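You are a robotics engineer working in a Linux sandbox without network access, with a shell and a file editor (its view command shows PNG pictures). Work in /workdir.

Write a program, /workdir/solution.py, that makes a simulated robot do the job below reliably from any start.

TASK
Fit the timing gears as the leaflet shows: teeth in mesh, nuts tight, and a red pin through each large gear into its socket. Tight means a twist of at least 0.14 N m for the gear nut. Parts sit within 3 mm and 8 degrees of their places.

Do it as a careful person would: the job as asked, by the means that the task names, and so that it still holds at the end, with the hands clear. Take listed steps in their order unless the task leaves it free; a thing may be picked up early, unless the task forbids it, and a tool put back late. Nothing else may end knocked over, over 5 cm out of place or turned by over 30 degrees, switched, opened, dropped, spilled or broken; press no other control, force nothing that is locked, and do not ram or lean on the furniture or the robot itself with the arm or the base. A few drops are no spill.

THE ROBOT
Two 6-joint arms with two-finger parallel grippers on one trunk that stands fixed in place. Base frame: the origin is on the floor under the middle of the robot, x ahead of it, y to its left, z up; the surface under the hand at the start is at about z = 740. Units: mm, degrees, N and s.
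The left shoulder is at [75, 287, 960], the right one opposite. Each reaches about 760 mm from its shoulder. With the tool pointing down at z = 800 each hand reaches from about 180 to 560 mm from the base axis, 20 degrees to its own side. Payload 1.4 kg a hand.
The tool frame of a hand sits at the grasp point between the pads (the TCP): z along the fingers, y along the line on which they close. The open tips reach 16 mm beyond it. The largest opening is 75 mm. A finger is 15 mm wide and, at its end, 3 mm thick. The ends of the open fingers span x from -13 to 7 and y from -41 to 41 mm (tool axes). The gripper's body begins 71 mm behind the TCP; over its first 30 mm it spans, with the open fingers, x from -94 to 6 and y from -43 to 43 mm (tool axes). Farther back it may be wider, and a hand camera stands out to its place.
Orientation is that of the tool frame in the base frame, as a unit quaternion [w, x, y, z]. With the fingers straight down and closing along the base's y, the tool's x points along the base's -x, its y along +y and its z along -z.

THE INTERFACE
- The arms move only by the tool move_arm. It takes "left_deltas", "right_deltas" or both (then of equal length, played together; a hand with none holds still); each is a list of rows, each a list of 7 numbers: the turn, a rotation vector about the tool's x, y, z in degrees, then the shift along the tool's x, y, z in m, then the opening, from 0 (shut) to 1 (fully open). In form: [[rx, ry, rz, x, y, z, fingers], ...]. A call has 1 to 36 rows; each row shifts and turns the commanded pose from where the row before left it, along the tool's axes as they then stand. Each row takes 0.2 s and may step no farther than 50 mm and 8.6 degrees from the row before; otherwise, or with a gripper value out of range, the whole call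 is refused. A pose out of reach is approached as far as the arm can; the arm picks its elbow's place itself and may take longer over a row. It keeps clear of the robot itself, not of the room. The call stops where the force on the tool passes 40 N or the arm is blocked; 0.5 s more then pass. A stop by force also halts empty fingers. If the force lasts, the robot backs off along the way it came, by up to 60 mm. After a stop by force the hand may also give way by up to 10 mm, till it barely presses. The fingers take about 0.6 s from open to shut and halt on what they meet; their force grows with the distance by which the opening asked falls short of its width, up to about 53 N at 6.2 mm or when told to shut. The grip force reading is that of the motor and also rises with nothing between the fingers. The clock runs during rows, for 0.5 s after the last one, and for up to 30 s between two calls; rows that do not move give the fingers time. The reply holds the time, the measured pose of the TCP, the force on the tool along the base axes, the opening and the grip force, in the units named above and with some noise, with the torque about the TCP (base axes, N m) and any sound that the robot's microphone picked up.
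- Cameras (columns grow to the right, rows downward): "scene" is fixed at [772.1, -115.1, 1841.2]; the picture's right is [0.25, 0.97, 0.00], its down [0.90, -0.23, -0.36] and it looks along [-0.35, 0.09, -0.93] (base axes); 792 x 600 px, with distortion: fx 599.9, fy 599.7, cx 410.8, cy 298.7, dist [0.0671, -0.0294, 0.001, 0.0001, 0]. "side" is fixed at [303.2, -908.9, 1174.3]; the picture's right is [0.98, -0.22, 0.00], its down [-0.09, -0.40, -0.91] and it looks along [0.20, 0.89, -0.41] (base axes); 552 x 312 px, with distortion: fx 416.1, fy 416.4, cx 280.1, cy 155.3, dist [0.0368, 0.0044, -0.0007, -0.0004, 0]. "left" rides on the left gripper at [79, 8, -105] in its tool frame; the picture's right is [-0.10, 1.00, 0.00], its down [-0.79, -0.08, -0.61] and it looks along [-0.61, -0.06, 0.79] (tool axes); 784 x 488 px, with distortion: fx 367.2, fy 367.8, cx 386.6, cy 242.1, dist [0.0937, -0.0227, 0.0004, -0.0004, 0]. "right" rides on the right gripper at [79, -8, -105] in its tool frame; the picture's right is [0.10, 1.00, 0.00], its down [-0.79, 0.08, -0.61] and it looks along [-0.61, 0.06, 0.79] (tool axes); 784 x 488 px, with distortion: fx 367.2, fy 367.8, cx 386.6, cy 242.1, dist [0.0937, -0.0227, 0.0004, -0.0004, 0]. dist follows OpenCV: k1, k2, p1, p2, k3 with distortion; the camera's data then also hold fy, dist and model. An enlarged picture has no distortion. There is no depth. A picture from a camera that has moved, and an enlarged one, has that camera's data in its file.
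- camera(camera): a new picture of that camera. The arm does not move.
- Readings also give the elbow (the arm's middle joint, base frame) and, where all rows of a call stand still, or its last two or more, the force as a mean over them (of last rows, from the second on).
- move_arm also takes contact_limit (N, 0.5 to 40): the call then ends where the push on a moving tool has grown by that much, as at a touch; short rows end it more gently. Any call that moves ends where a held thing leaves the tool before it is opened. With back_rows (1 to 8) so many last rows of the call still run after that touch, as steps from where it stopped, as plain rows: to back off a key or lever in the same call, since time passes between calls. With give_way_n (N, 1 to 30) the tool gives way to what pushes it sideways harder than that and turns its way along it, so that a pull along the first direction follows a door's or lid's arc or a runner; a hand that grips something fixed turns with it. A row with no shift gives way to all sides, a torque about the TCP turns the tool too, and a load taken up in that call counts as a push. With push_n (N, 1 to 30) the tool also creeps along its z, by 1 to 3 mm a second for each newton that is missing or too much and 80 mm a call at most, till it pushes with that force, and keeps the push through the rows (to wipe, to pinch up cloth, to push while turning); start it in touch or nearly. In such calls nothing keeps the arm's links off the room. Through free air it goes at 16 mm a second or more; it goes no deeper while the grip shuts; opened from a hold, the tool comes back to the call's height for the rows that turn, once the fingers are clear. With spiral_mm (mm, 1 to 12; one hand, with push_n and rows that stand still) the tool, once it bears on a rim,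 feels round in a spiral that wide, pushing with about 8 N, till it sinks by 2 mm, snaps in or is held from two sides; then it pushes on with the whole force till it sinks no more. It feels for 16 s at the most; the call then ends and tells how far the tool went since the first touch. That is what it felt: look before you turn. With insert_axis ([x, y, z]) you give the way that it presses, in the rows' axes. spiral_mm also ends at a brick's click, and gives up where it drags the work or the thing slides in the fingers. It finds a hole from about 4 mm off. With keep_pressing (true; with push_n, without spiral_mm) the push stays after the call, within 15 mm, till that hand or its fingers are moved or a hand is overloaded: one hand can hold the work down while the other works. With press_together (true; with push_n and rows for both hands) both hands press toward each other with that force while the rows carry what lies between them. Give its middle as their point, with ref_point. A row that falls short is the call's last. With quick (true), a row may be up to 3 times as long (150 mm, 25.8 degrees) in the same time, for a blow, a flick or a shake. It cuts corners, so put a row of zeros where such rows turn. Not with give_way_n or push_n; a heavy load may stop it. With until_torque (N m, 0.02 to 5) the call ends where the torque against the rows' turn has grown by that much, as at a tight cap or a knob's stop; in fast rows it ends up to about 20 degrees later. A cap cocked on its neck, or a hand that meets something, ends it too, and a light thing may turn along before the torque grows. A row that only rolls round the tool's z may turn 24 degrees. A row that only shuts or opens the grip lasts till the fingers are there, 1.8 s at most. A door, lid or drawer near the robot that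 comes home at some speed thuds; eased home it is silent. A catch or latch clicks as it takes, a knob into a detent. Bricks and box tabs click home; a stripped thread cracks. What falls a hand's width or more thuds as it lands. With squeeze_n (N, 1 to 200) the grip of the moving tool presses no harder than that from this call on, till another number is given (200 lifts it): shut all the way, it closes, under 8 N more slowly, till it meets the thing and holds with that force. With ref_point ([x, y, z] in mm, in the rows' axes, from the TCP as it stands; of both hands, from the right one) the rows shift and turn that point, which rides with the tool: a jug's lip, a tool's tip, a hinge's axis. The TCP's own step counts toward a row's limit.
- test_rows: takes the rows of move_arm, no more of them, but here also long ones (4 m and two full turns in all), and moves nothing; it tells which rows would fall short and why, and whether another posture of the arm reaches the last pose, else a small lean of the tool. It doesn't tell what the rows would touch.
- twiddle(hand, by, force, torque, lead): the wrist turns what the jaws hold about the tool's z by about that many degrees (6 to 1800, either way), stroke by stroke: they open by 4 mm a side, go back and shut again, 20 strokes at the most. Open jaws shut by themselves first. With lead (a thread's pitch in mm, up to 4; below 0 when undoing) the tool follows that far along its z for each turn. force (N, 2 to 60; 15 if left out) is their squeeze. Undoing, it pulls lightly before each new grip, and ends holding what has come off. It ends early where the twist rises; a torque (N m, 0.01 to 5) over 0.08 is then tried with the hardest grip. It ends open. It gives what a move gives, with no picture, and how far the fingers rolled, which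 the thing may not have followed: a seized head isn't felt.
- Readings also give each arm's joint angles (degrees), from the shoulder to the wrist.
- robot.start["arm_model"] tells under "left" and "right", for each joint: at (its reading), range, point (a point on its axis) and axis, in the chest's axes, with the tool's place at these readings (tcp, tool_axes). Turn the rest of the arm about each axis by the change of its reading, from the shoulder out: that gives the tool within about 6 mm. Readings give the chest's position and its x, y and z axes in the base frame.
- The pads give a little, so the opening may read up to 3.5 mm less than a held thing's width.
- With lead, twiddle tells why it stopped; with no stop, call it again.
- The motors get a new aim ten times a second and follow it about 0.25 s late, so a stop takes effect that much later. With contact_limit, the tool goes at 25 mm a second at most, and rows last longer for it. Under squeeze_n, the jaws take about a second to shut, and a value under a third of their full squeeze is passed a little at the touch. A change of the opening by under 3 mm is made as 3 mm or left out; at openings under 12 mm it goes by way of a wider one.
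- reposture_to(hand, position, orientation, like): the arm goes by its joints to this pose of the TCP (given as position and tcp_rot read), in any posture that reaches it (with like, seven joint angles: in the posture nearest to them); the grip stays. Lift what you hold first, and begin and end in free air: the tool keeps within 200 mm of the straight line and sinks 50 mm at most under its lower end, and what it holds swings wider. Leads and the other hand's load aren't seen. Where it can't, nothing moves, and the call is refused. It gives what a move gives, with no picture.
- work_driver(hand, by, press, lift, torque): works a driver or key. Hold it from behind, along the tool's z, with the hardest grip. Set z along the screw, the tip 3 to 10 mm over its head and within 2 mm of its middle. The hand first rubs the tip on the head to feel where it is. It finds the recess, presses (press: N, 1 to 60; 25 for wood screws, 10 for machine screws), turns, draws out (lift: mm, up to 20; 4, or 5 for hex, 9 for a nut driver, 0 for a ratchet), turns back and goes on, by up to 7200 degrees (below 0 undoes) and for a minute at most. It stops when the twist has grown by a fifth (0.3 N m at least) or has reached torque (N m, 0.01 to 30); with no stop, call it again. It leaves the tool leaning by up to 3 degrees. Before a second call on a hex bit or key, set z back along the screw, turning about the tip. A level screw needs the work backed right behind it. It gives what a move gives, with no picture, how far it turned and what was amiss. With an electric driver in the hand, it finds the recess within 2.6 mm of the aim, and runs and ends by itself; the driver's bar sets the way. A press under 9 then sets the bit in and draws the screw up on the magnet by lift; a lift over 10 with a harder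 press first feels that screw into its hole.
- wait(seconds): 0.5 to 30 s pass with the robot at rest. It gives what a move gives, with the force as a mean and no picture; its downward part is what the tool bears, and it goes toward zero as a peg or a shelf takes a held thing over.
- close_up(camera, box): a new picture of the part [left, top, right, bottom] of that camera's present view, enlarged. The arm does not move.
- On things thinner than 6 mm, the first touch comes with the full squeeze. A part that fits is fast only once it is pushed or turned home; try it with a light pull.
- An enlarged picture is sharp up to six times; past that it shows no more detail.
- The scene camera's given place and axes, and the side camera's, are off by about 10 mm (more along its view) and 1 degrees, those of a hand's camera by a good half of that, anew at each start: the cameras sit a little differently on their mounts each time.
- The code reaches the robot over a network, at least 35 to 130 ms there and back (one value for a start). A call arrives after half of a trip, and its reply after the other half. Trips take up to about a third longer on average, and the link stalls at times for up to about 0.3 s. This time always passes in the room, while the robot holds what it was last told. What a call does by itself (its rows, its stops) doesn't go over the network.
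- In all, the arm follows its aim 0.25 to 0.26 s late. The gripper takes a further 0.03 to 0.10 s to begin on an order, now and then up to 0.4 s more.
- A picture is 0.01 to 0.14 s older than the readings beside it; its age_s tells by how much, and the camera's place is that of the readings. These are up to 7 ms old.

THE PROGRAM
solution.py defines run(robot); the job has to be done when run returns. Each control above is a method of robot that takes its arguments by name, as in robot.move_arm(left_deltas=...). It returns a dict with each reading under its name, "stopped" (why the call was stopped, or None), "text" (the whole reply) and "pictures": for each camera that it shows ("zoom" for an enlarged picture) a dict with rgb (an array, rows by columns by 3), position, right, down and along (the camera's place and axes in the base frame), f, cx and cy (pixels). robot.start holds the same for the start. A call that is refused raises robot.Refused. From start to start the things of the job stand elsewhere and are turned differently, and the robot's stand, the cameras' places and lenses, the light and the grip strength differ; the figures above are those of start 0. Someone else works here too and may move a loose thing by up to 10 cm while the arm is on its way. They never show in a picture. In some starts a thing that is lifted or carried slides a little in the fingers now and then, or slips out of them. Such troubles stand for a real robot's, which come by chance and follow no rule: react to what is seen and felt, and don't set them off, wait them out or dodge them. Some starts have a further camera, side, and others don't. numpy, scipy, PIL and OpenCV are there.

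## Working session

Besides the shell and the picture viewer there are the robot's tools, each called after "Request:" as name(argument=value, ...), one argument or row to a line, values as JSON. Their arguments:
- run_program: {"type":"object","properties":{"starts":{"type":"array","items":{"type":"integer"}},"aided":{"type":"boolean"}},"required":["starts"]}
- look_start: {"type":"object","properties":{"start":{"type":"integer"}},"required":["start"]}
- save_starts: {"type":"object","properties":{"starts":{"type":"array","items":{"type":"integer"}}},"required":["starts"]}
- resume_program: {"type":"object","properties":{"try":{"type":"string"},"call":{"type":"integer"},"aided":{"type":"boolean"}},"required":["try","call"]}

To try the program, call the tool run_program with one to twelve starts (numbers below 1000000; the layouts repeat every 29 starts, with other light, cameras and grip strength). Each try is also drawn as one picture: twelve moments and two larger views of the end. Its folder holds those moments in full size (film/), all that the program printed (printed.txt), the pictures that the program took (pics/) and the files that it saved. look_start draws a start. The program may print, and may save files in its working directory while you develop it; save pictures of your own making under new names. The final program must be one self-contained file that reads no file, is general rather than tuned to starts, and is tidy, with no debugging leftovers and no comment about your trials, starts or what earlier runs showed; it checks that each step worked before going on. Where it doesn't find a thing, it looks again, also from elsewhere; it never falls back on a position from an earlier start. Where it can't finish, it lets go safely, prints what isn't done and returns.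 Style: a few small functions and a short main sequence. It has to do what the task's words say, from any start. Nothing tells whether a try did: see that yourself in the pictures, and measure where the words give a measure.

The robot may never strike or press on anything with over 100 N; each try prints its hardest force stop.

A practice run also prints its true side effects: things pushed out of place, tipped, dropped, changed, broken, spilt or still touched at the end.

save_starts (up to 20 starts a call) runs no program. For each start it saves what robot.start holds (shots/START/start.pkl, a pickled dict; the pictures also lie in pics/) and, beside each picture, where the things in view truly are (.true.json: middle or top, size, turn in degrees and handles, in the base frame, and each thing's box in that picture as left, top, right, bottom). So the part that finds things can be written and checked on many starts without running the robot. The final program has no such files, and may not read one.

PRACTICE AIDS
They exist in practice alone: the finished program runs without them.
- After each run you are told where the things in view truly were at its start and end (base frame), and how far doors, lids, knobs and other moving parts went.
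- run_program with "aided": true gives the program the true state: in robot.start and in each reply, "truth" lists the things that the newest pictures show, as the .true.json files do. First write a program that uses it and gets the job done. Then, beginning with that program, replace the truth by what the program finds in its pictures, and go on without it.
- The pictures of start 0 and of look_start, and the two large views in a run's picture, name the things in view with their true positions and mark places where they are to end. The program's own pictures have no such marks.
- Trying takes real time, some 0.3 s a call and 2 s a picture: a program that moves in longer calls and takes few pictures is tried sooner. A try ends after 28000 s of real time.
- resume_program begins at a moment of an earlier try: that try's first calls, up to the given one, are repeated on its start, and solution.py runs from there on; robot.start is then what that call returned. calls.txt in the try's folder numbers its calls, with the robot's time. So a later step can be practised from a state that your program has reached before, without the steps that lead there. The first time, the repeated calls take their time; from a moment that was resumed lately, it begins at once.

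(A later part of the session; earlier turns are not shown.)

```bash
cd /workdir && cat src/f_arm* src/g_survey*
```

```text
# ---------------------------------------------------------------- the arms

LINKS = [(0, 0, 0), (20, 0, 0), (0, 0, 264), (-60, 0, 245), (0, 0, 74.1), (0, 0, 0)]
TOOL = np.array([44, 0, 166.2])
LIMITS = np.array([[-148, -88, 0, -88, 2, -118], [173, 118, 175, 88, 178, 118]], float)
STRAIGHT = np.degrees(np.arctan2(60, 245))  # the angle of a straight elbow
FRICTION = np.array([0.17, 0.38, 0.19, 0.14, 0.18, 0.21])  # degrees by which a joint trails its aim
SOFTNESS = np.array([0.72, 0.72, 0.72, 4.5, 5.7, 5.7])  # degrees by which a joint yields to 1 N m

# What is learnt of an arm: where its base is; each joint's zero, sag, play and passing error; its camera's mount.
BASE, ZERO, SAG, PLAY, PASSING, MOUNT = slice(0, 3), *(slice(k, k + 6) for k in range(3, 33, 6))
PASSING_SIGMA = np.array([0.1, 0.06, 0.08, 0.12, 0.15, 0.15])
ARM_MEAN = np.r_[[0] * 9, 0, 0.05, 0.05, 0.1, 0.1, 0, 0.15, 0, 0, 0, 0.1, 0.1, [0] * 12]
ARM_SIGMA = np.r_[25, 25, 2, [2.2] * 6, 0.01, 0.08, 0.1, 0.3, 0.3, 0.3, 0.1, 0.03, 0.05, 0.05, 0.15, 0.15,
                  PASSING_SIGMA, 4, 4, 6, 0.4, 0.4, 0.4]


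def tool_turn(yaw, pitch):
    """The fingers point down, tipped toward yaw by pitch, and close along a level line."""
    return rot(Z, yaw) @ rot(Y, 180 - pitch)


def leverage(joints, point):
    """The torque on each joint from a weight of 1 N at the point."""
    arms, axes = point - joints[:, 0], joints[:, 1]
    return (arms[:, 0] * axes[:, 1] - arms[:, 1] * axes[:, 0]) / 1000


def eased(start, path):
    """Adds points to a path so that the heavy joints go slowly, and more so at its ends; else the arm keeps swaying."""
    points = np.array([start, *path])
    travel = np.r_[0, np.cumsum(abs(np.diff(points, axis=0))[:, :4].max(1) + 1e-6)]
    marks = [0]
    for goal in travel[1:]:
        while marks[-1] < goal:
            pace = min(7, 2 + marks[-1] / 2, 1 + (travel[-1] - marks[-1]) / 3)
            marks.append(goal - (goal - marks[-1]) * (1 - 1 / np.ceil((goal - marks[-1]) / pace)))
    return np.stack([np.interp(marks[1:], travel, joint) for joint in points.T], 1)


class Arm(Camera):
    """An arm and its camera. Poses are true ones in the world; q are the joint angles as the motors read them."""

    def __init__(self, robot, name):
        super().__init__(robot, name)
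        self.side = 1 if name == 'left' else -1
        self.root = np.array([60, 300 * self.side, 960 - TABLE])
        self.axes = np.array([-self.side * Z, Y, Y, Y, -self.side * X, -self.side * Z])
        self.x, self.P = ARM_MEAN.copy(), np.diag(ARM_SIGMA ** 2)
        self.lean, self.droop, self.load, self.swaying = np.zeros(6), np.zeros(3), 0.0, False
        self.order = self.read(robot.start)
        self.q, self.opening = self.solve(self.order), min(self.width, 75)
        self.mount = inv(self.order) @ self.whole.given
        self.terms = self.error_terms(self.q, self.lean)
        self.part, self.hold = None, np.eye(4)  # what the hand holds, and its pose in the tool's frame

    def chain(self, q):
        """The tool's pose, and each joint's place and axis."""
        R, p, joints = np.eye(3), self.root, []
        for link, axis, angle in zip(LINKS, self.axes, q - [0, 0, 0, 0, 90, 0]):
            p, R = p + R @ link, R @ rot(axis, angle)
            joints.append((p, R @ axis))
        return pose(R, p + R @ TOOL), np.array(joints)

    def solve(self, T):
        """The joint angles of the nominal arm for tool poses; out of reach, the elbow is all but straight."""
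        wrist = T[..., :3, 3] - T[..., :3, :3] @ TOOL - self.root
        swing = np.arctan2(wrist[..., 1], wrist[..., 0])
        cos, sin = np.cos(swing)[..., None], np.sin(swing)[..., None]
        out, across = cos * T[..., 0, :3] + sin * T[..., 1, :3], cos * T[..., 1, :3] - sin * T[..., 0, :3]
        pitch = np.arctan2(out[..., 2], T[..., 2, 2]) % (2 * np.pi)
        r, z = norm(wrist[..., :2], axis=-1) - 20 - 74.1 * np.sin(pitch), wrist[..., 2] - 74.1 * np.cos(pitch)
        upper, fore = 264, np.hypot(245, 60)
        bend = np.arccos(np.clip((r * r + z * z - upper ** 2 - fore ** 2) / (2 * upper * fore), -1, 0.993))
        shoulder = np.arctan2(r, z) - np.arctan2(fore * np.sin(bend), upper + fore * np.cos(bend))
        elbow = bend + np.radians(STRAIGHT)
        side, roll = np.arcsin(np.clip(-across[..., 2], -1, 1)), np.arctan2(across[..., 0], across[..., 1])
        angles = [-self.side * swing, shoulder, elbow, pitch - shoulder - elbow, -self.side * side, -self.side * roll]
        return np.degrees(np.stack(angles, -1)) + [0, 0, 0, 0, 90, 0]

    def error_terms(self, q, lean):
        """The matrix that gives the joints' errors from x."""
        T, joints = self.chain(q)
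        places = joints[:, 0]
        weights = [(1, 15, places[1:3].mean(0)), (2, 10, places[2:4].mean(0)), (3, 9, places[4]),
                   (5, 7, places[5] + 80 * T[:3, 2]), (5, self.load, T[:3, 3])]
        torques = sum(weight * leverage(joints, at) * (np.arange(6) <= last) for last, weight, at in weights)
        terms = np.zeros((6, len(self.x)))
        terms[:, ZERO] = terms[:, PASSING] = np.eye(6)
        terms[:, SAG], terms[:, PLAY] = np.diag(torques), -np.diag(lean)
        return terms

    def tool(self, x=None):
        x = self.x if x is None else x
        return shift(x[BASE]) @ self.chain(self.q + self.terms @ x)[0]

    def eye(self, x=None):
        """The camera's pose in the tool's frame."""
        return self.mount @ nudge((self.x if x is None else x)[MOUNT])

    def pose(self, x=None):
        return self.tool(x) @ self.eye(x)

    def held(self):
        return self.tool() @ self.hold

    def lowest(self, T):
        """The height of what hangs lowest with the tool at T."""
        tips = [(0, y, 16) for y in (-self.opening / 2, self.opening / 2)]
        load = [apply(self.hold, hull) for hull in self.part.hulls()] if self.part else []
        return apply(T, np.vstack([tips, *load]))[:, 2].min()

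    def rough_readings(self, T):
        return self.solve(shift(-self.x[BASE]) @ T) - self.x[ZERO]

    def readings_for(self, T):
        """The readings at which the tool, coming from where it is, is truly at T."""
        true = self.solve(shift(-self.x[BASE]) @ T)
        lean = np.clip(self.lean + (true - self.q - self.terms @ self.x) / 0.15, -1, 1)
        return true - self.error_terms(true, lean) @ self.x

    def read(self, reply):
        w, *xyz = reply[self.name + '_tcp_rot']
        self.width = reply[self.name + '_width']
        return pose(Rotation.from_quat([*xyz, w]).as_matrix(), np.array(reply[self.name + '_position']) - TABLE * Z)

    def moved(self, path):
        """Notes that the joints have gone along this path."""
        travel = 0
        for q in path:
            self.lean = np.clip(self.lean + (q - self.q) / 0.15, -1, 1)
            travel, self.q = travel + abs(q - self.q), q
        self.swaying |= travel[:4].max() > 3
        fade = np.ones(len(self.x))
        fade[PASSING] = np.exp(-travel / 10 - 0.3 * np.minimum(travel, 0.5))
        self.x, self.P = fade * self.x, np.outer(fade, fade) * self.P
        self.P[PASSING, PASSING] += np.diag(PASSING_SIGMA ** 2 * (1 - fade[PASSING] ** 2))
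        self.terms = self.error_terms(self.q, self.lean)

    def come_to_rest(self):
        """Waits till the arm has stopped swaying, which would put a picture off."""
        for _ in range(5):
            before, reading = self.chain(self.q)[0], self.read(self.robot.wait(seconds=0.5))
            self.moved([self.solve(reading)])
            if norm((reading - before)[:3, 3]) < 0.35:
                break
        self.swaying = False

    def look(self, point, radius):
        if self.swaying:
            self.come_to_rest()
        view = super().look(point, radius)
        self.moved([self.solve(view.given @ inv(self.mount))])
        for block in finger_blocks(self.width):
            view.cover(apply(inv(self.eye()), block))
        view.cover(apply(inv(self.eye()), list(itertools.product((6, -94), (-70, 70), (-55, -75)))))
        return view

    def locate(self, *arguments, held=False):
        """Where a fit is poor, tries whether the arm is farther off than it was thought to be."""
        x, P = self.x, self.P
        score, T = super().locate(*arguments, held=held)
        if score < 0.65 and not held:
            kept, self.x, self.P = (self.x, self.P), x, P + np.diag(0.2 * ARM_SIGMA) ** 2
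            wider = super().locate(*arguments)
            if wider[0] > max(score + 0.1, 0.55):
                return wider
            self.x, self.P = kept
        return score, T

    def aim(self, q):
        """Where to aim the soft joints so that they come to q, bearing the load; a load below 0 presses down."""
        T, joints = self.chain(q)
        return q - np.clip(SOFTNESS * self.load * leverage(joints, apply(T, 12 * Z)), -9, 9)

    def order_to(self, q):
        """The rows that bring the commanded pose to these joint angles."""
        goal = self.chain(self.solve(shift(self.droop) @ self.chain(q)[0]))[0]
        step, self.order = twist(inv(self.order) @ goal), goal
        count = int(max(norm(step[:3]) / 48, norm(step[3:]) / 8.4)) + 1
        ways = [rot(step[3:], -k / count) @ step[:3] / count / 1000 for k in range(count)]
        return [[float(v) for v in (*step[3:] / count, *way, self.opening / 75)] for way in ways]

    def rows(self, path):
        """Rows along a path of readings, with each joint aimed ahead by as much as friction holds it back."""
        rows, push, before = [], np.zeros(6), self.q
        for q in eased(self.q, path):
            push, before = np.clip(push + (q - before) / 0.08, -1, 1), q
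            rows += self.order_to(self.aim(q) + FRICTION * push)
        return rows

    def rest(self, count):
        return [[0, 0, 0, 0, 0, 0, float(self.opening / 75)]] * count

    def send(self, rows, path=(), **options):
        """Runs the rows; tells whether they ran to their end."""
        for first in range(0, len(rows), 36):
            reply = self.robot.move_arm(**{self.name + '_deltas': rows[first:first + 36]}, **options)
            reading = self.read(reply)
            cut_short = bool(reply['stopped']) or 'out of reach' in reply['text']
            if cut_short:
                break
        self.moved([*([] if cut_short else path[:-1]), self.solve(reading)])
        if cut_short:
            self.order = reading
        return not cut_short

    def follow(self, path, free=True, rest=0, **options):
        """Goes along a path of readings. In free air, what the joints fall short by is made up for from then on."""
        done = self.send(self.rows(path) + self.rest(rest), path, **options)
        if done and free:
            self.droop += 0.3 * (self.chain(path[-1])[0] - self.chain(self.q)[0])[:3, 3]
        return done

    def sweep(self, start, goal, stride=32.0, turn=6.5):
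        """A straight path in joint space, cut into rows."""
        poses = [self.chain(q)[0] for q in np.linspace(start, goal, 7)]
        steps = [twist(inv(a) @ b) for a, b in zip(poses, poses[1:])]
        count = 6 * max(max(norm(step[:3]) / stride, norm(step[3:]) / turn) for step in steps)
        return list(np.linspace(start, goal, int(count) + 2)[1:])

    def line(self, start, goal, stride=15.0, turn=6.0):
        """A straight path of the tool, cut into rows."""
        spin, way = twist(inv(start) @ goal)[3:], goal[:3, 3] - start[:3, 3]
        count = int(max(norm(way) / stride, norm(spin) / turn)) + 1
        return [self.readings_for(pose(start[:3, :3] @ rot(spin, k / count), start[:3, 3] + way * k / count))
                for k in range(1, count + 1)]

    def go(self, T, stride=15.0, **options):
        return self.follow(self.line(self.tool(), T, stride), **options)

    def settle(self, T, within):
        """Goes to T and corrects till the fingertips are that near it; tells by how much they miss it."""
        for tries in range(5):
            miss = norm((apply(self.tool(), 12 * Z) - apply(T, 12 * Z)) * [1, 1, 0.5])
            if miss < within or tries == 4:
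                return miss
            self.go(T)

    def grip(self, opening, rest=3, **options):
        self.opening = opening
        self.send(self.rest(rest), **options)


# ---------------------------------------------------------------- the bench and what lies on it

CELL, LEVEL = 0.8, 14.0  # the top view's mm per pixel, and the height of its plane


class TopView(View):
    """The table as seen from straight above, put together from enlarged pictures of one camera."""

    def __init__(self, camera, spots, radius):
        views = [camera.look(spot, radius) for spot in spots]
        self.camera, self.eye, self.cache = camera, camera.pose(), {}
        self.corner = np.min(spots, 0) + [-radius, -radius, LEVEL]
        cells = np.indices(((np.ptp(spots, axis=0)[:2] + 2 * radius) / CELL).astype(int)).transpose(1, 2, 0)
        points = apply(inv(self.eye), self.corner + CELL * cells @ np.eye(2, 3)).astype(np.float32)
        self.rgb, best = np.zeros(points.shape, np.uint8), np.ones(points.shape[:2])
        for view in views:
            uv = view.pixels(points).astype(np.float32)
            outward = abs(2 * uv / view.size - 1).max(-1) + cv2.remap(view.covered, uv, None, cv2.INTER_NEAREST)
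            better = outward < best
            self.rgb[better], best[better] = cv2.remap(view.rgb, uv, None, cv2.INTER_LINEAR)[better], outward[better]
        self.seen = best < 1
        self.sort_colours()

    def sort_colours(self):
        """Tells the green of the table, blue and red apart, whatever the camera's colour cast."""
        smooth = cv2.blur(self.rgb, (3, 3)) + np.float32(6)
        tint = np.log(smooth[..., 1:2] / smooth[..., ::2])
        samples = tint[self.seen][::50]
        tint -= samples[np.argsort(samples.sum(1))[len(samples) * 6 // 10:len(samples) * 8 // 10 + 1]].mean(0)
        self.table, self.blue = (self.seen & (norm(tint - at, axis=2) < r) for at, r in ((0, 0.16), ((0, -0.28), 0.12)))
        self.red = self.seen & (tint[..., 0] < -0.6) & (tint[..., 1] < 0.2)

    def point(self, cells, z):
        """The points at height z that these cells show."""
        eye = self.camera.pose()
        rays = apply(eye @ inv(self.eye), self.corner + CELL * np.asarray(cells) @ np.eye(2, 3)) - eye[:3, 3]
        return eye[:3, 3] + rays * (z - eye[2, 3]) / rays[..., 2:]

    def around(self, image, cell, radius):
        """The image's values on a circle."""
        cells = cell + polar(radius / CELL, np.arange(0, 360, 10))[:, :2]
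        return image[tuple(np.clip(cells, 0, np.array(image.shape[:2]) - 1).round().astype(int).T)]

    def matches(self, shape, level, turns, shrink=1):
        """Where the shape's edges of this level lie along the picture's, best first: (cell, turn)."""
        keep, grain, scores = abs(shape.points[:, 2] - level) < 1, self.grain(shrink), []
        half = int(norm(shape.points[keep, :2], axis=1).max() / CELL / shrink) + 2
        for turn in turns:
            points, (dx, dy, _) = shape.points[keep] @ rot(Z, -turn), (shape.tangents[keep] @ rot(Z, -turn)).T
            kernel = np.zeros((2 * half + 1, 2 * half + 1, 2), np.float32)
            cells = np.round(points[:, :2] / CELL / shrink).astype(int) + half
            np.add.at(kernel, tuple(cells.T), np.c_[dx * dx - dy * dy, -2 * dx * dy] / len(cells))
            scores.append(sum(cv2.filter2D(grain[..., k], -1, kernel[..., k]) for k in (0, 1)))
        best, turn = np.max(scores, 0), np.argmax(scores, 0)
        peaks = np.argwhere((best == cv2.dilate(best, np.ones((half, half)))) & (best > 0.45 * best.max()))
        peaks = sorted(map(tuple, peaks), key=lambda peak: -best[peak])
        return [((np.array(peak) + 0.5) * shrink - 0.5, turns[turn[peak]]) for peak in peaks]

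    def blobs(self, mask, least, most):
        """The patches of a mask whose area lies within bounds: (cell, direction of the long axis)."""
        _, labels, stats, _ = cv2.connectedComponentsWithStats(mask.astype(np.uint8))
        for label in np.flatnonzero((least < stats[:, -1] * CELL ** 2) & (stats[:, -1] * CELL ** 2 < most)):
            cells = np.argwhere(labels == label)
            yield cells.mean(0), long_axis(cells)

    def sightings(self, kind):
        """For each cell that may show such a part, the poses that it may have. A washer's x axis is along its rack."""
        if kind is PIN:
            for cell, way in self.blobs(self.red, 70, 900):
                lying = [upright(self.point(cell, 7), way + turn) @ pose(rot(Y, 90), -38 * X) for turn in (0, 180)]
                yield cell, [shift(self.point(cell, 42) - 42 * Z), *lying]
            return
        for cell, turn in self.matches(kind.shape, kind.face, np.arange(5) * kind.period / 5 if kind.period else [0]):
            base = 0
            if kind is WASHER and self.around(self.blue, cell, 20).mean() > 0.1:
                rack = np.argwhere(self.blue)
                base, turn = RACK_TOP, long_axis(rack[norm(rack - cell, axis=1) < 60 / CELL])
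            yield cell, [upright(self.point(cell, base + kind.face) - kind.face * Z, turn)]

    def mishaps(self, kind):
        """The same for parts that have fallen over: the small patches that are neither table nor blue nor red."""
        other = cv2.dilate((self.seen & ~self.table & ~self.blue & ~self.red).astype(np.uint8), np.ones((7, 7)))
        sharpness = cv2.blur(norm(self.grain(1), axis=2), (31, 31))
        for cell, _ in sorted(self.blobs(other, 180, 1600), key=lambda blob: -sharpness[tuple(blob[0].astype(int))]):
            at = self.point(cell, kind.radius)
            yield cell, [shift(at * [1, 1, 0]), *kind.fallen(at)]

    def ground(self, known):
        """What stands on the table besides the known rings, as rings, and its free places (x, y, room)."""
        step, disc = 15, cv2.getStructuringElement(cv2.MORPH_ELLIPSE, (7, 7))
        table, blue, seen = (cv2.blur(mask.astype(np.float32), (9, 9))[::step, ::step] > 0.5
                             for mask in (self.table, self.blue, self.seen))
        _, labels, stats, _ = cv2.connectedComponentsWithStats(table.astype(np.uint8))
        table = labels == 1 + stats[1:, -1].argmax()
        points = self.point(step * np.indices(table.shape).transpose(1, 2, 0), 5)[..., :2]
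        other = np.maximum.accumulate(table) & ~table & (gap(points, known) > 10)
        tall = cv2.morphologyEx((other | ~seen).astype(np.uint8), cv2.MORPH_OPEN, disc) * seen
        tops = np.where(tall, 2.7 * step * CELL * np.cumsum(tall, 0), 16 * (blue & other))
        room = cv2.distanceTransform(np.pad(table, 1).astype(np.uint8), cv2.DIST_L2, 5)[1:-1, 1:-1] * step * CELL
        clutter = [(*at, -1, 7, 0, top) for at, top in zip(points[tops > 0], tops[tops > 0])]
        return clutter, np.dstack([points, room])[::4, ::4].reshape(-1, 3)


def long_axis(cells):
    return bearing(np.linalg.eigh(np.cov(cells.T))[1][:, 1])


def gap(points, rings):
    """How far each point is from the nearest ring, seen from above."""
    rings = np.reshape(rings, (-1, 6))
    return (norm(points[..., None, :2] - rings[:, :2], axis=-1) - rings[:, 3]).min(-1)


class Bench:
    """What is known of the work: the case's pose, the loose parts, the fitted ones, and what else is in the way."""

    def __init__(self, robot):
        self.scene, self.arms = Camera(robot, 'scene'), [Arm(robot, 'left'), Arm(robot, 'right')]
        self.case, self.loose, self.fitted, self.clutter, self.places = None, [], {}, [], np.zeros((0, 3))
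        self.setbacks = 0  # how often the present step has gone wrong

    def parts(self):
        return [*self.loose, *self.fitted.values()]

    def missing(self, kind):
        return kind.count - sum(part.kind is kind for part in self.parts())

    def on_case(self, rings):
        return [(*apply(self.case, [x, y, 0])[:2], *rest) for x, y, *rest in rings]

    def rings(self, but=None):
        """The case's studs and the parts, but for one and for what is in a hand."""
        others = [part for part in self.parts() if part not in (but, *(arm.part for arm in self.arms))]
        return self.on_case(CASE.rings) + [ring for part in others for ring in part.rings()]

    def tray(self):
        """Rings that hold the case's floor and rim."""
        return self.on_case([(*at, -1, 62 if name in SOCKETS else 42, 0, 17) for name, at in STUDS.items()]
                            + [(x, y, -1, 42, 0, 17) for x, y in ((45, 0), (-20, 45), (-20, -45))])

    def seats(self, at, z, yaws=range(0, 360, 10)):
        return np.array([self.case @ upright((*at, z), yaw) for yaw in yaws])


def turned_to_hole(view, eye, T):
    """A large gear's pose, turned by whole teeth so that its x axis runs through the red ring round its hole."""
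    poses, redness = [T @ upright((0, 0, 0), turn) for turn in np.arange(0, 359, LARGE.period)], []
    ring = polar(5.9, np.arange(0, 360, 15), FACE) + PIN_CIRCLE * X
    for turned in poses:
        red, green, _ = view.colours(apply(inv(eye) @ turned, ring)).T
        redness.append(np.sum(red + 6 > 1.5 * (green + 6)))
    return poses[np.argmax(redness)] if max(redness) > 6 else T


def inspect(bench, camera, part, sigma, guesses=None):
    """Looks at a part that lies within sigma (across, up, tilt) of its pose, or of a guess, and notes its pose."""
    kind, (across, up, tilt), guesses = part.kind, sigma, part.kind.turns(guesses or [part.T])
    view = camera.look(part.middle(), max(kind.radius, kind.height / 2) + 10 + 3 * across)
    spin = 6 if any(map(lies, guesses)) else kind.period / 12 + 0.01
    score, T = camera.locate(view, kind.shape, guesses, [across, across, up, tilt, tilt, spin], bench.rings(part))
    if score < GOOD_FIT:
        raise Trouble(f'the {kind.name} is not where it should be')
    if kind.period:
        turn = yaw_of(inv(part.T) @ T)
        T = T @ upright((0, 0, 0), wrap(turn, kind.period) - turn)
    part.T = turned_to_hole(view, camera.pose(), T) if kind is LARGE else T
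    return score


def inspect_loose(bench, camera, part, across, guesses=None):
    """The same for a part that rests somewhere. A washer may have tipped off its block on the rack, or fallen."""
    if part.kind is WASHER and part.middle()[2] > 5:
        flat = upright(part.middle() - 2 * Z, yaw_of(part.T))
        tipped = [about(part.middle(), rot(polar(1, way), 30)) @ flat for way in range(0, 360, 90)]
        score = inspect(bench, camera, part, (across, across, 2 * across), [part.T, flat, *tipped] * (across > 3))
        if part.middle()[2] > 5:
            return score
        part.T, guesses = shift(part.middle() * [1, 1, 0]), None
    on_table = gap(part.middle(), bench.tray()) > 0
    return inspect(bench, camera, part, (across, 0.2, 0.1) if on_table else (across, 3, 3), guesses)


def find_case(bench, top):
    for cell, turn in top.matches(CASE, 16.6, np.arange(-180, 180, 4), 3)[:3]:
        guess = upright(top.point(cell, 16.6) - 16.6 * Z, turn)
        view = top.camera.look(guess[:3, 3], 160)
        score, T = top.camera.locate(view, CASE, [guess], [20, 20, 0.1, 0.03, 0.03, 2])
        if score >= GOOD_FIT:
            bench.case = upright(T[:3, 3] * [1, 1, 0], yaw_of(T))
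            top.camera.locate(view, CASE, [bench.case], FIXED)
            return


def find_parts(bench, top):
    """Takes a closer look at whatever on the table resembles a missing part."""
    for kind, sightings in [*((kind, top.sightings) for kind in KINDS), (BUSH, top.mishaps), (NUT, top.mishaps)]:
        looks = bench.missing(kind) + 6
        for cell, guesses in sightings(kind) if bench.missing(kind) else ():
            part = Part(kind, guesses[0])
            beside, blue = top.around(top.table, cell, kind.radius + 14), top.around(top.blue, cell, 0.7 * kind.radius)
            known = gap(top.point(cell, LEVEL), bench.rings() + bench.tray()) < 3
            if known or beside.mean() < 0.25 or blue.mean() > 0.5:
                continue
            with suppress(Trouble):
                if inspect_loose(bench, top.camera, part, 4, guesses) > 0.55:
                    inner, outer = (top.around(top.rgb, cell, r) for r in (0.75 * kind.radius, kind.radius + 14))
                    part.shade = np.median(inner) / np.median(outer[beside])
                    bench.loose.append(part)
            looks -= 1
            if not looks or not bench.missing(kind):
                break


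def survey(bench):
    """With the arms out of the way, finds all that the scene camera shows."""
    for part in list(bench.loose):
        try:
            inspect_loose(bench, bench.scene, part, 2)
        except Trouble:
            bench.loose.remove(part)
    top = TopView(bench.scene, [(x, y, 0) for x in (340, 640) for y in (-480, -160, 160, 480)], 200)
    if bench.case is None:
        find_case(bench, top)
    if bench.case is not None:
        find_parts(bench, top)
        bench.clutter, bench.places = top.ground(bench.rings() + bench.tray())
```

```bash
cd /workdir && cat src/h_plan* 
```

```text
# ---------------------------------------------------------------- planning

CARRY = 78.0  # the height at which what hangs lowest clears the studs and the standing pins
PITCHES = [-40, -25, -12, 0, 8, 16, 24, 30, 35, 40, 44, 48, 51, 53, 55, 57, 59, 61]
OPEN_TO_TAKE, OPEN_TO_LEAVE = 14, 7
BEAM = 150, 425, 95  # the upper front corner of the beam that bears the arms
PARK = np.array([-70.0, -25, 100, 70, 90, 0])


def grasp_pose(pinch, yaw, pitch):
    """The tool's pose with its fingertips at height pinch on the z axis."""
    R, lean = tool_turn(yaw, pitch), np.sin(np.radians(pitch))
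    return pose(R, (pinch + (FINGER_FRONT - 3 * lean) * abs(lean)) * Z - R @ [3 * lean, 0, 16])


def grasps_for(kind, T, floor=0.0):
    """The tool poses, in its frame, that grip a part which lies at T over a floor, and what speaks against each."""
    if lies(T):
        level = inv(T) @ upright(apply(T, (kind.pinch + 2) * Z), bearing(T[:3, 2]))
        frames = [level @ pose(rot(X, lean)) @ shift(abs(lean) / 8 * Z) for lean in range(-20, 21, 5)]
        yaws, pinch, highest = (0, 180), -4.5, -2
    else:
        frames = [np.eye(4) if tilt_of(T) < 90 else pose(rot(X, 180), kind.height * Z)]
        yaws, pinch, highest = range(0, 360, 10), kind.pinch, max(kind.height - 3, 1)
    grasps, faults = [], []
    for frame, yaw, pitch in itertools.product(frames, yaws, PITCHES):
        height = max(pinch, max(floor + 0.5, 2.4 * (pitch - 53)) - (T @ frame)[2, 3])  # keeps the camera off the table
        if height <= highest:
            grasps.append(frame @ grasp_pose(height, yaw, pitch))
            faults.append((np.degrees((T @ grasps[-1])[2, 1]) / 5) ** 2)
            if kind is NUT and tilt_of(T) < 60:  # it is gripped by its flats
                faults[-1] += min((wrap(yaw, NUT.period) / 5) ** 2, 16)
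            if kind is WASHER and height < 0:  # the corners of the block under it would be pinched too
                faults[-1] += 20 * np.exp(-((abs(wrap(yaw, 180)) - 64) / 11) ** 2)
    return np.reshape(grasps, (-1, 4, 4)), np.array(faults)


def slant(grasps):
    """What speaks against pushing an upright part in with these grasps."""
    return ((180 - tilt_of(grasps)) / 26) ** 4


def strain(arm, T):
    """How awkward tool poses are for the arm; infinite where its joints can't take them."""
    q = arm.rough_readings(T)
    spare = np.minimum(q - LIMITS[0], LIMITS[1] - q).min(-1)
    bend = q[..., 2] - STRAIGHT + min(arm.x[ZERO][2], 0)
    cost = (q[..., 5] / 60) ** 2 + ((q[..., 4] - 90) / 40) ** 2 + ((180 - tilt_of(T)) / 24) ** 2
    cost += 30 / np.maximum(spare, 3) + (42 / np.maximum(bend, 11)) ** 4
    return np.where((spare < 3) | (bend < 11), np.inf, cost)


def effort(arm, places, grasps):
    """The strain of coming straight down to a part at each of the places, with each of the grasps."""
    raised = places.copy()
    raised[..., 2, 3] = CARRY + 3
    return np.maximum(*(strain(arm, T[..., None, :, :] @ grasps) for T in (places, raised)))


def clear_of_body(arm, q):
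    """How far the hand, at these readings, keeps from the robot's beam and from the arm's own base."""
    points = apply(arm.chain(q)[0], [(-36, 0, -40), (79, 0, -105), (0, 0, 0)]) * [1, arm.side, 1]
    return min(*norm(np.maximum(points - BEAM, 0), axis=1) - (88, 44, 43), norm(points[1] - (60, 300, 208)) - 100)


def route(arm, goal):
    """A path to these readings that doesn't sink on the way, and turns round the base with the hand drawn in."""
    ends = arm.q, goal
    floor = min(arm.lowest(arm.chain(q)[0]) for q in ends)
    drawn_in = min(ends, key=lambda q: norm(arm.chain(q)[0][:2, 3] - arm.root[:2]))
    for postures in [drawn_in] * int(abs(goal[0] - arm.q[0]) > 10), [PARK]:
        stops = [arm.q, *(np.r_[q[0], posture[1:]] for posture in postures for q in ends), goal]
        poses = [arm.chain(q)[0] for a, b in zip(stops, stops[1:]) for q in arm.sweep(a, b)]
        path = [np.clip(arm.solve(shift(max(floor - arm.lowest(T), 0) * Z) @ T), *LIMITS) for T in poses]
        if min(clear_of_body(arm, q) for q in path) > 0:
            break
    return path


class Room:
    """The room round a hand at this opening, which may touch one part, and reach down beside a washer's block."""

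    def __init__(self, bench, arm, opening, part=None):
        fingers = [np.linspace(block[:4], block[4:], 5).reshape(-1, 3) for block in finger_blocks(opening)]
        body = list(itertools.product(np.linspace(-94, 6, 6), np.linspace(-43, 43, 5), [-71]))
        camera = apply(arm.mount, list(itertools.product((-12, 0, 12), (-12, 0, 12), (-23, -11, 1))))
        self.fingers = np.vstack(fingers + [(rim[::4] + rim[3::4]) / 2 for rim in fingers])
        self.arm, self.body = arm, np.vstack([body, camera])
        clutter = [ring for ring in bench.clutter if ring[5] > 16 or not part or part.kind is not WASHER]
        self.rings = np.array(bench.rings(part) + bench.tray() + clutter)

    def crowding(self, T):
        """How near the hand at T comes to other things, the table and the robot; infinite where it is too near."""
        fingers, body, rings = apply(T, self.fingers), apply(T, self.body), self.rings
        points, room = np.vstack([fingers, body]), min(10, body[:, 2].min() + 4.5)
        if T[0, 3] < 400:
            readings = self.arm.rough_readings(np.array([T, shift(CARRY * Z) @ T]))
            room = min(room, *(clear_of_body(self.arm, q) for q in readings))
        near = (rings[:, 5] > points[:, 2].min() - 10) & (norm(rings[:, :2] - T[:2, 3], axis=1) < rings[:, 3] + 170)
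        x, y, _, radius, _, top = rings[near].T
        beside = np.hypot(points[:, :1] - x, points[:, 1:2] - y) - radius
        room = np.maximum(beside, points[:, 2:] - top).min(initial=room)
        return np.inf if room < 1.5 or fingers[:, 2].min() < -1 else 20 / room - 2


def best_goal(bench, arm, part, grasps, goals, costs=0):
    """The best (cost, grasp, goal) to put a part down with, given what each goal and grasp cost beforehand."""
    room = Room(bench, arm, part.kind.width + OPEN_TO_LEAVE, part)
    costs, best = costs + effort(arm, goals, grasps), (np.inf, None, None)
    for index in np.argsort(costs, None)[:2000]:
        goal, grasp = divmod(index, len(grasps))
        if costs[goal, grasp] >= best[0]:
            break
        cost = costs[goal, grasp] + room.crowding(goals[goal] @ grasps[grasp])
        if cost < best[0]:
            best = cost, grasps[grasp], goals[goal]
    return best


def grip_costs(bench, arm, part):
    """The grasps with which an arm can take a part, and what each of them costs."""
    grasps, faults = grasps_for(part.kind, part.T, part.T[2, 3] * (gap(part.middle(), bench.tray()) < 0))
    faults += bench.setbacks * np.random.default_rng(bench.setbacks).uniform(0, 3, len(faults))  # try another way
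    costs, room = faults + effort(arm, part.T, grasps), Room(bench, arm, part.kind.width + OPEN_TO_TAKE, part)
    for k in np.flatnonzero(costs < np.inf):
        costs[k] += room.crowding(part.T @ grasps[k])
    return grasps[costs < np.inf], costs[costs < np.inf]


def best_move(bench, part, goals, later=None):
    """The best (cost, grasp, goal, arm) to take a part to a goal with, given what each goal costs later on."""
    moves = []
    for arm in bench.arms:
        grasps, costs = grip_costs(bench, arm, part)
        moves.append((*best_goal(bench, arm, part, grasps, goals, costs + (slant(grasps) if later is None else later)),
                      arm))
    return min(moves, key=lambda move: move[0])


def stance_of(kind, T, raised=0):
    """The pose on the table's origin of a part that is held or lies like T, raised by an angle toward upright."""
    tilt = min([0, *kind.tilts], key=lambda tilt: abs(tilt - tilt_of(T)))
    return kind.stance(tilt - raised, bearing(-T[2, :2])) if tilt else np.eye(4)


def resting_poses(bench, part, stance):
    """Poses in which the part could rest on a free place of the table, turned every way."""
    reach = max(part.kind.radius, part.kind.height / 2)
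    free = (bench.places[:, 2] > reach + 20) & (gap(bench.places, bench.rings(part)) > reach + 30)
    places = bench.places[free & (norm(bench.places[:, :2] - (400, 0), np.inf, 1) < 400)]
    poses = [upright((x, y, 0), yaw) @ stance for x, y, _ in places for yaw in range(0, 360, 45)]
    return np.reshape(poses, (-1, 4, 4))


def best_stop(bench, part, goals):
    """The best (cost, grasp, stop, arm) to take a part to a place on the table, on its way to one of the goals."""
    stance = stance_of(part.kind, part.T)
    stops, (grasps, faults) = resting_poses(bench, part, stance), grasps_for(part.kind, stance)
    faults += slant(grasps)
    later = [effort(arm, stops, grasps) + faults + effort(arm, goals, grasps).min(0) for arm in bench.arms]
    return best_move(bench, part, stops, np.min(later, (0, 2))[:, None] + 3)


def plan_move(bench, part, goals):
    """How to take a part to a goal, or first to a place from where that is easier: (arm, grasp, goal, direct)."""
    cost, grasp, goal, arm = best_move(bench, part, goals)
    if cost > 14:
        total, first_grasp, stop, first_arm = best_stop(bench, part, goals)
        if total < cost and best_move(bench, Part(part.kind, stop), goals)[0] <= cost - 6:
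            return first_arm, first_grasp, stop, False
    if cost == np.inf:
        raise Trouble(f'no hand can take the {part.kind.name} to its place')
    return arm, grasp, goal, True


def reach_cost(bench, part):
    return min(grip_costs(bench, arm, part)[1].min(initial=np.inf) for arm in bench.arms)


def plan_drawing(bench, part):
    """How to draw a part nearer that is too far off for a grip: (arm, the tool's pose from its middle, the way)."""
    middle = part.middle()
    arm = min(bench.arms, key=lambda arm: norm(middle - arm.root))
    if part.kind is PIN or norm(middle - arm.root) < 650 or reach_cost(bench, part) < 80 / (1 + bench.setbacks):
        return None
    room, outward, plans = Room(bench, arm, 0, part), bearing(middle - arm.root), []
    ways = [(way, veer) for veer in (0, -25, 25, -50, 50) for way in [polar(-40, outward + veer)]
            if gap(middle + np.linspace(way / 3, way, 3), room.rings).min() > part.kind.radius + 2]
    for way, veer in ways:
        later = min(reach_cost(bench, Part(part.kind, shift(way) @ part.T)), 100) / 4 + (veer / 25) ** 2
        for turn, pitch, roll in itertools.product((0, -20, 20), range(52, 73, 4), (-85, 85)):
            R = tool_turn(outward + turn, pitch) @ rot(Z, roll)
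            corner = min((R @ (x, y, 16) for x in (FINGER[0][1], FINGER_FRONT) for y in (-3, 3)), key=lambda p: p[2])
            hook = pose(R, polar(part.kind.width / 2 + 4, outward + turn, middle[2] - 2) - corner)
            cost = strain(arm, shift(middle) @ hook) + later
            if cost < np.inf:
                plans.append((cost + max(room.crowding(shift(middle + k * way) @ hook) for k in (0, 0.5, 1)), hook, way))
    cost, hook, way = min(plans, key=lambda plan: plan[0], default=(np.inf, None, None))
    return (arm, hook, way) if cost < np.inf else None


def plan_strokes(bench, nut):
    """How to turn a nut down its stud: (arm, pitch, first yaw, last yaw)."""
    ends = np.array([shift((*nut.T[:2, 3], z)) for z in (THREAD_START, NUT_SEAT)])
    plans = []
    for arm, pitch in itertools.product(bench.arms, range(0, 50, 5)):
        yaws, room = bearing(nut.T[:3, 3] - arm.root) + np.arange(-120, 121, 10), Room(bench, arm, 31, nut)
        grasps = np.array([grasp_pose(NUT.pinch, yaw, pitch) for yaw in yaws])
        costs = effort(arm, ends, grasps).max(0)
        for k in np.flatnonzero(costs < np.inf):
            costs[k] += room.crowding(ends[1] @ grasps[k])
        for steps, last in itertools.product((6, 12, 18), range(len(yaws))):
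            if last + steps < len(yaws):
                first = last + steps
                plans.append((costs[last:first + 1].max() + 60 / steps, arm, pitch, yaws[first], yaws[last]))
    cost, *plan = min(plans, key=lambda plan: plan[0])
    if cost == np.inf:
        raise Trouble('no hand can turn the nut')
    return plan


def vantage(bench, arm, point, turn, pitch, height):
    """A tool pose, with the fingertips at this height, from which the arm's camera sees a point; or None."""
    room = Room(bench, arm, 75)
    for pitch in range(pitch, 50, 5):
        R = tool_turn(bearing(point - arm.root) + turn, pitch)
        eye, ray = R @ arm.mount[:3, 3], R @ arm.mount[:3, :3] @ [0, -0.27, 1]
        T = pose(R, point + ray * (height - 16 * R[2, 2] + eye[2] - point[2]) / ray[2] - eye)
        if strain(arm, T) < 8 and room.crowding(T) < 0.1:
            return T
    return None
```

```bash
cd /workdir && cat src/i_skills* 
```

```text
# ---------------------------------------------------------------- moving and handling

def rise(arm):
    """Goes straight up to carrying height; tells whether it got there."""
    lack = CARRY - arm.lowest(arm.tool())
    return lack < 6 or arm.go(shift(lack * Z) @ arm.tool())


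def swing(arm, goal):
    """Goes to these readings, above all that stands on the bench."""
    for _ in range(3):
        rise(arm)
        if arm.follow(route(arm, goal)):
            return
        check_grip(arm)
    raise Trouble('the arm is held up')


def park(arm):
    if abs(arm.q - PARK).max() > 5:
        swing(arm, PARK)


def travel(bench, arm, T, opening=None):
    """Parks the other arm, and brings this one to T."""
    for other in bench.arms:
        if other is not arm:
            park(other)
    rise(arm)
    arm.opening = arm.opening if opening is None else opening
    swing(arm, arm.readings_for(T))


def hover(bench, arm, T, opening=None):
    """Brings the arm to carrying height straight above T."""
    travel(bench, arm, shift((CARRY + 2 - arm.lowest(T)) * Z) @ T, opening)


def see_case(bench, arm, at=(0, 0), radius=110):
    """Corrects what is known of the arm's pose by a look at the case."""
    view = arm.look(apply(bench.case, [0.6 * at[0], 0.6 * at[1], 25]), radius)
    for hull in arm.part.hulls() if arm.part else ():
        view.cover(apply(inv(arm.eye()) @ arm.hold, hull))
    return arm.locate(view, CASE, [bench.case], FIXED, bench.rings()[len(CASE.rings):])[0] >= GOOD_FIT


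def calibrate(bench, arm):
    """Learns where the arm's camera sits from the fingers, and the joints' errors from views of the case."""
    for opening in (75, 30):
        arm.grip(opening)
        view = arm.look(apply(arm.tool(), 5 * Z), 45)
        view.covered[:] = 0
        arm.locate(view, finger_outline(arm.width), [np.eye(4)], FIXED, held=True)
    good = 0
    for turn, pitch, height in (35, 15, 150), (-35, 15, 130), (0, 30, 110), (0, 5, 100), (15, 20, 170), (-15, 20, 170):
        T = vantage(bench, arm, bench.case[:3, 3] + 20 * Z, turn, pitch, height)
        if T is not None:
            travel(bench, arm, T, 75)
            good += see_case(bench, arm, radius=150)
        if good == 4:
            return
    if good < 2:
        raise Trouble(f"the {arm.name} hand's camera doesn't find the case")


def check_grip(arm):
    if arm.part and not -3.5 < arm.width - arm.part.kind.width < 3.8:
        raise Trouble(f'the {arm.part.kind.name} is not in the grip')


def see_held(bench, arm):
    """Looks how the part lies in the hand."""
    check_grip(arm)
    kind = arm.part.kind
    view = arm.look(apply(arm.held(), kind.height / 2 * Z), max(kind.radius, kind.height / 2) + 14)
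    score, hold = arm.locate(view, kind.shape, [arm.hold], (1.5, 0.4, 1.5, 1, 2, 1), bench.rings(), held=True)
    if score < 0.7:
        guesses = kind.turns([arm.hold]) if kind is NUT else [arm.hold]
        slid = arm.locate(view, kind.shape, guesses, (5, 1, 5, 2, 10, 2), bench.rings(), held=True)
        score, hold = slid if slid[0] > score + 0.1 else (score, hold)
    if score < GOOD_FIT:
        raise Trouble(f'the {kind.name} has shifted in the grip')
    arm.hold = hold


def grasp_part(bench, arm, part, grasp):
    """Comes down from above the part and shuts the fingers on it."""
    arm.go(shift((part.kind.height - part.kind.pinch + 8) * Z) @ part.T @ grasp)
    inspect_loose(bench, arm, part, 2)
    arm.go(part.T @ grasp, 8)
    if arm.settle(part.T @ grasp, 1.2) > 4:
        raise Trouble(f"the fingers don't get round the {part.kind.name}")
    arm.grip(0, 4)
    arm.part, arm.hold = part, inv(grasp)
    if part.kind is NUT and tilt_of(part.T) < 60:
        arm.hold = arm.hold @ upright((0, 0, 0), wrap(yaw_of(grasp), NUT.period))
    check_grip(arm)


def draw_near(bench, part, arm, hook, way):
    """Lays the shut fingers over the far edge of a part's top, and draws it this way along the table."""
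    hover(bench, arm, shift(part.middle()) @ hook, 0)
    for across, height in (4, 25), (2, 8):
        inspect_loose(bench, arm, part, across)
        arm.settle(shift(part.middle() + height * Z) @ hook, 1.5)
    start = shift(part.middle() - 2 * Z) @ hook
    arm.load = -2 - 1.5 * part.kind.weight
    arm.follow(arm.line(arm.tool(), start, 3) + arm.line(start, shift(way) @ start, 3), free=False)
    arm.load = 0
    rise(arm)
    part.T = shift(way) @ part.T
    inspect_loose(bench, arm, part, 7)


def pick_up(bench, part, goals):
    """Lifts a part, for one of the goals or for a stop on the way there: (arm, goal, direct)."""
    for across in (4, 2):
        if plan := plan_drawing(bench, part):
            draw_near(bench, part, *plan)
        arm, grasp, goal, direct = plan_move(bench, part, goals)
        hover(bench, arm, part.T @ grasp, part.kind.width + OPEN_TO_TAKE)
        inspect_loose(bench, arm, part, across)
    grasp_part(bench, arm, part, grasp)
    arm.load = part.kind.weight
    if not rise(arm):
        check_grip(arm)
        let_go(arm)
        raise Trouble(f'the {part.kind.name} is caught on something')
    check_grip(arm)
    with suppress(Trouble):
        see_held(bench, arm)
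    return arm, goal, direct


def over(arm, goal, z):
    """The tool's pose with the held part at height z over its goal."""
    return shift((z - goal[2, 3]) * Z) @ goal @ inv(arm.hold)


def press(arm, poses, force=0.0):
    """Leads the tool through poses in which the held part may meet something, and bear on it with a force."""
    path, start, arm.load = [], arm.tool(), arm.part.kind.weight - force
    for T in poses:
        path, start = path + arm.line(start, T, 3, 2), T
    arm.follow(path, free=False, rest=1)
    check_grip(arm)


def let_go(arm):
    """Takes the load off, opens the fingers a little and rises."""
    if arm.part:
        arm.part.T = arm.held()
    arm.load = 0
    arm.follow([arm.q], free=False)
    arm.grip(min(arm.width + 1 + OPEN_TO_LEAVE, 75))
    arm.part = None
    rise(arm)


def set_down(bench, arm, goal):
    """Puts the held part down on the table."""
    part = arm.part
    hover(bench, arm, goal @ inv(arm.hold))
    with suppress(Trouble):
        see_held(bench, arm)
    arm.go(over(arm, goal, goal[2, 3] + 8))
    press(arm, [over(arm, goal, goal[2, 3] - 1.5)], part.kind.weight + 0.5)
    let_go(arm)
    part.T = shift((part.T[:3, 3] - goal[:3, 3]) * [1, 1, 0]) @ goal


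def carry(bench, part, goals):
    """Ends with the part in a hand, which can put it down at one of the goals: (arm, goal)."""
    for _ in range(4):
        arm, goal, direct = pick_up(bench, part, goals)
        if direct:
            return arm, goal
        set_down(bench, arm, goal)
    raise Trouble(f'the {part.kind.name} is out of reach')


def stand_up(bench, part):
    """Turns a part that has fallen over by a quarter turn toward upright."""
    stance = stance_of(part.kind, part.T, 85)
    spins = range(0, 360, 60) if tilt_of(part.T) > 150 else [0]
    goals = np.vstack([resting_poses(bench, part, stance @ upright((0, 0, 0), spin))[::len(spins) + 1] for spin in spins])
    arm, goal = carry(bench, part, goals)
    set_down(bench, arm, goal)
    inspect_loose(bench, arm, part, 5, [shift(part.middle() * [1, 1, 0]), *part.kind.fallen(part.middle())])


def bring(bench, kind, goals):
    """Brings the nearest loose part of a kind, or the brighter large gear, above one of the goals: (arm, goal)."""
    parts = [part for part in bench.loose if part.kind is kind]
    if not parts or kind is LARGE and bench.missing(kind):
        raise Trouble(f'the {kind.name} is not to be found')
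    part = min(parts, key=lambda part: -part.shade if kind is LARGE else norm(part.T[:2, 3] - goals[0][:2, 3]))
    for _ in range(3):
        if kind is not PIN and tilt_of(part.T) > 60:
            stand_up(bench, part)
    arm, goal = carry(bench, part, goals)
    if effort(arm, goal, inv(arm.hold)[None])[0] > 25:
        cost, _, goal = best_goal(bench, arm, part, inv(arm.hold)[None], goals)
        if cost == np.inf:
            raise Trouble(f'the {kind.name} has shifted in the grip')
    hover(bench, arm, goal @ inv(arm.hold))
    see_held(bench, arm)
    see_case(bench, arm, apply(inv(bench.case), goal[:3, 3]))
    return arm, goal


def height_seen(bench, arm, goal):
    """The height of the held part, after a look at it and at the case."""
    see_held(bench, arm)
    see_case(bench, arm, apply(inv(bench.case), goal[:3, 3]))
    return arm.held()[2, 3]


def sink(bench, arm, goal, rim, radius):
    """Lowers the held part past a rim; if it comes to rest on it, rubs it round. Tells whether it has gone in."""
    steps = np.linspace(0, 1, 28)[1:]
    for spiral in [], polar(radius * np.sin(np.pi * steps), 1080 * steps):
        if len(spiral):
            press(arm, [shift(offset) @ over(arm, goal, rim - 1.5) for offset in spiral], 1.5)
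        press(arm, [over(arm, goal, rim - 7)])
        if arm.held()[2, 3] < rim - 5 or height_seen(bench, arm, goal) < rim - 3:
            return True
    return False


def enter(bench, arm, goal, rim, within):
    """Aims the held part that closely at its goal, and takes it down past a rim."""
    for radius in 2.5, 4, 6:
        arm.go(over(arm, goal, rim + 6), 8)
        height_seen(bench, arm, goal)
        if arm.settle(over(arm, goal, rim + 3), within) < 4 and sink(bench, arm, goal, rim, radius):
            return
    raise Trouble(f"the {arm.part.kind.name} doesn't go in")


def drive_home(bench, arm, goal):
    """Presses the held part home; where it sticks, rocks it and bears down harder.

    The tool is aimed only just ahead of the part, or the soft arm would push it over.
    """
    part, home = arm.part, goal[2, 3]
    for force, rock in (1, 0), (4, 6), (11, 3), (16, 3), (21, 3), (26, 5), (32, 7):
        before = np.inf
        while home + 0.5 < arm.held()[2, 3] < before - 2:
            before = arm.held()[2, 3]
            turned = [goal @ upright((0, 0, 0), turn) for turn in ((0, rock, -rock, 0) if rock else (0,))]
            press(arm, [over(arm, T, max(before - 6, home - 1)) for T in turned], part.kind.weight + force)
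        if force > 5:
            press(arm, [over(arm, goal, max(arm.held()[2, 3], home))], part.kind.weight + 2)
        with suppress(Trouble):
            if height_seen(bench, arm, goal) < home + 1.2:
                return
    let_go(arm)
    raise Trouble(f"the {part.kind.name} doesn't go home")


def take_hold(bench, part, goal):
    """Grips a part on its stud with the arm that can best move it to the goal."""
    cost, grasp, _, arm = best_move(bench, part, goal[None])
    if cost == np.inf:
        raise Trouble(f'no hand can get at the {part.kind.name}')
    hover(bench, arm, part.T @ grasp, part.kind.width + OPEN_TO_TAKE)
    grasp_part(bench, arm, part, grasp)
    return arm


def see_fitted(bench, arm, part):
    """Looks at a part on the case, and returns its pose in the case's frame."""
    see_case(bench, arm, apply(inv(bench.case), part.T[:3, 3]))
    inspect(bench, arm, part, (1 if part.kind is WASHER else 0.4, 2.5, 1))
    return inv(bench.case) @ part.T


def sits(bench, arm, part, seat, leeway):
    """Whether the part is on its seat, as seen from here or else from other places."""
    for turn in None, 25, -25:
        T = turn and vantage(bench, arm, seat, turn, 5, 100)
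        if T is not None:
            travel(bench, arm, T, 75)
        part.T = upright(seat, yaw_of(part.T))
        with suppress(Trouble):
            see_fitted(bench, arm, part)
            if norm(part.T[:3, 3] - seat) < leeway and tilt_of(part.T) < 5:
                part.T = upright((*seat[:2], part.T[2, 3]), yaw_of(part.T))
                return True
    return False


def leave(bench, arm, name, seat, leeway=1.5):
    """Lets go of the part and makes sure that it sits on its seat."""
    part = arm.part
    let_go(arm)
    if not sits(bench, arm, part, seat, leeway):
        raise Trouble(f"the {part.kind.name} doesn't sit in its place")
    bench.loose.remove(part)
    bench.fitted[name] = part


def put_aside(bench, arm):
    """Puts the held part on a free place of the table; from a little above it where the fingers are in the way."""
    rise(arm)
    places = resting_poses(bench, arm.part, stance_of(arm.part.kind, arm.held()))
    for drop in 0, 4, 12:
        cost, _, goal = best_goal(bench, arm, arm.part, inv(arm.hold)[None], shift(drop * Z) @ places)
        if cost < np.inf:
            return set_down(bench, arm, goal)


def free_hands(bench):
    """Puts down what the hands hold, opens them and parks the arms."""
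    for arm in bench.arms:
        arm.load = 0
        if arm.part in bench.loose and arm.width > 5:
            with suppress(Trouble):
                put_aside(bench, arm)
        if arm.opening == 0:
            let_go(arm)
        park(arm)
```

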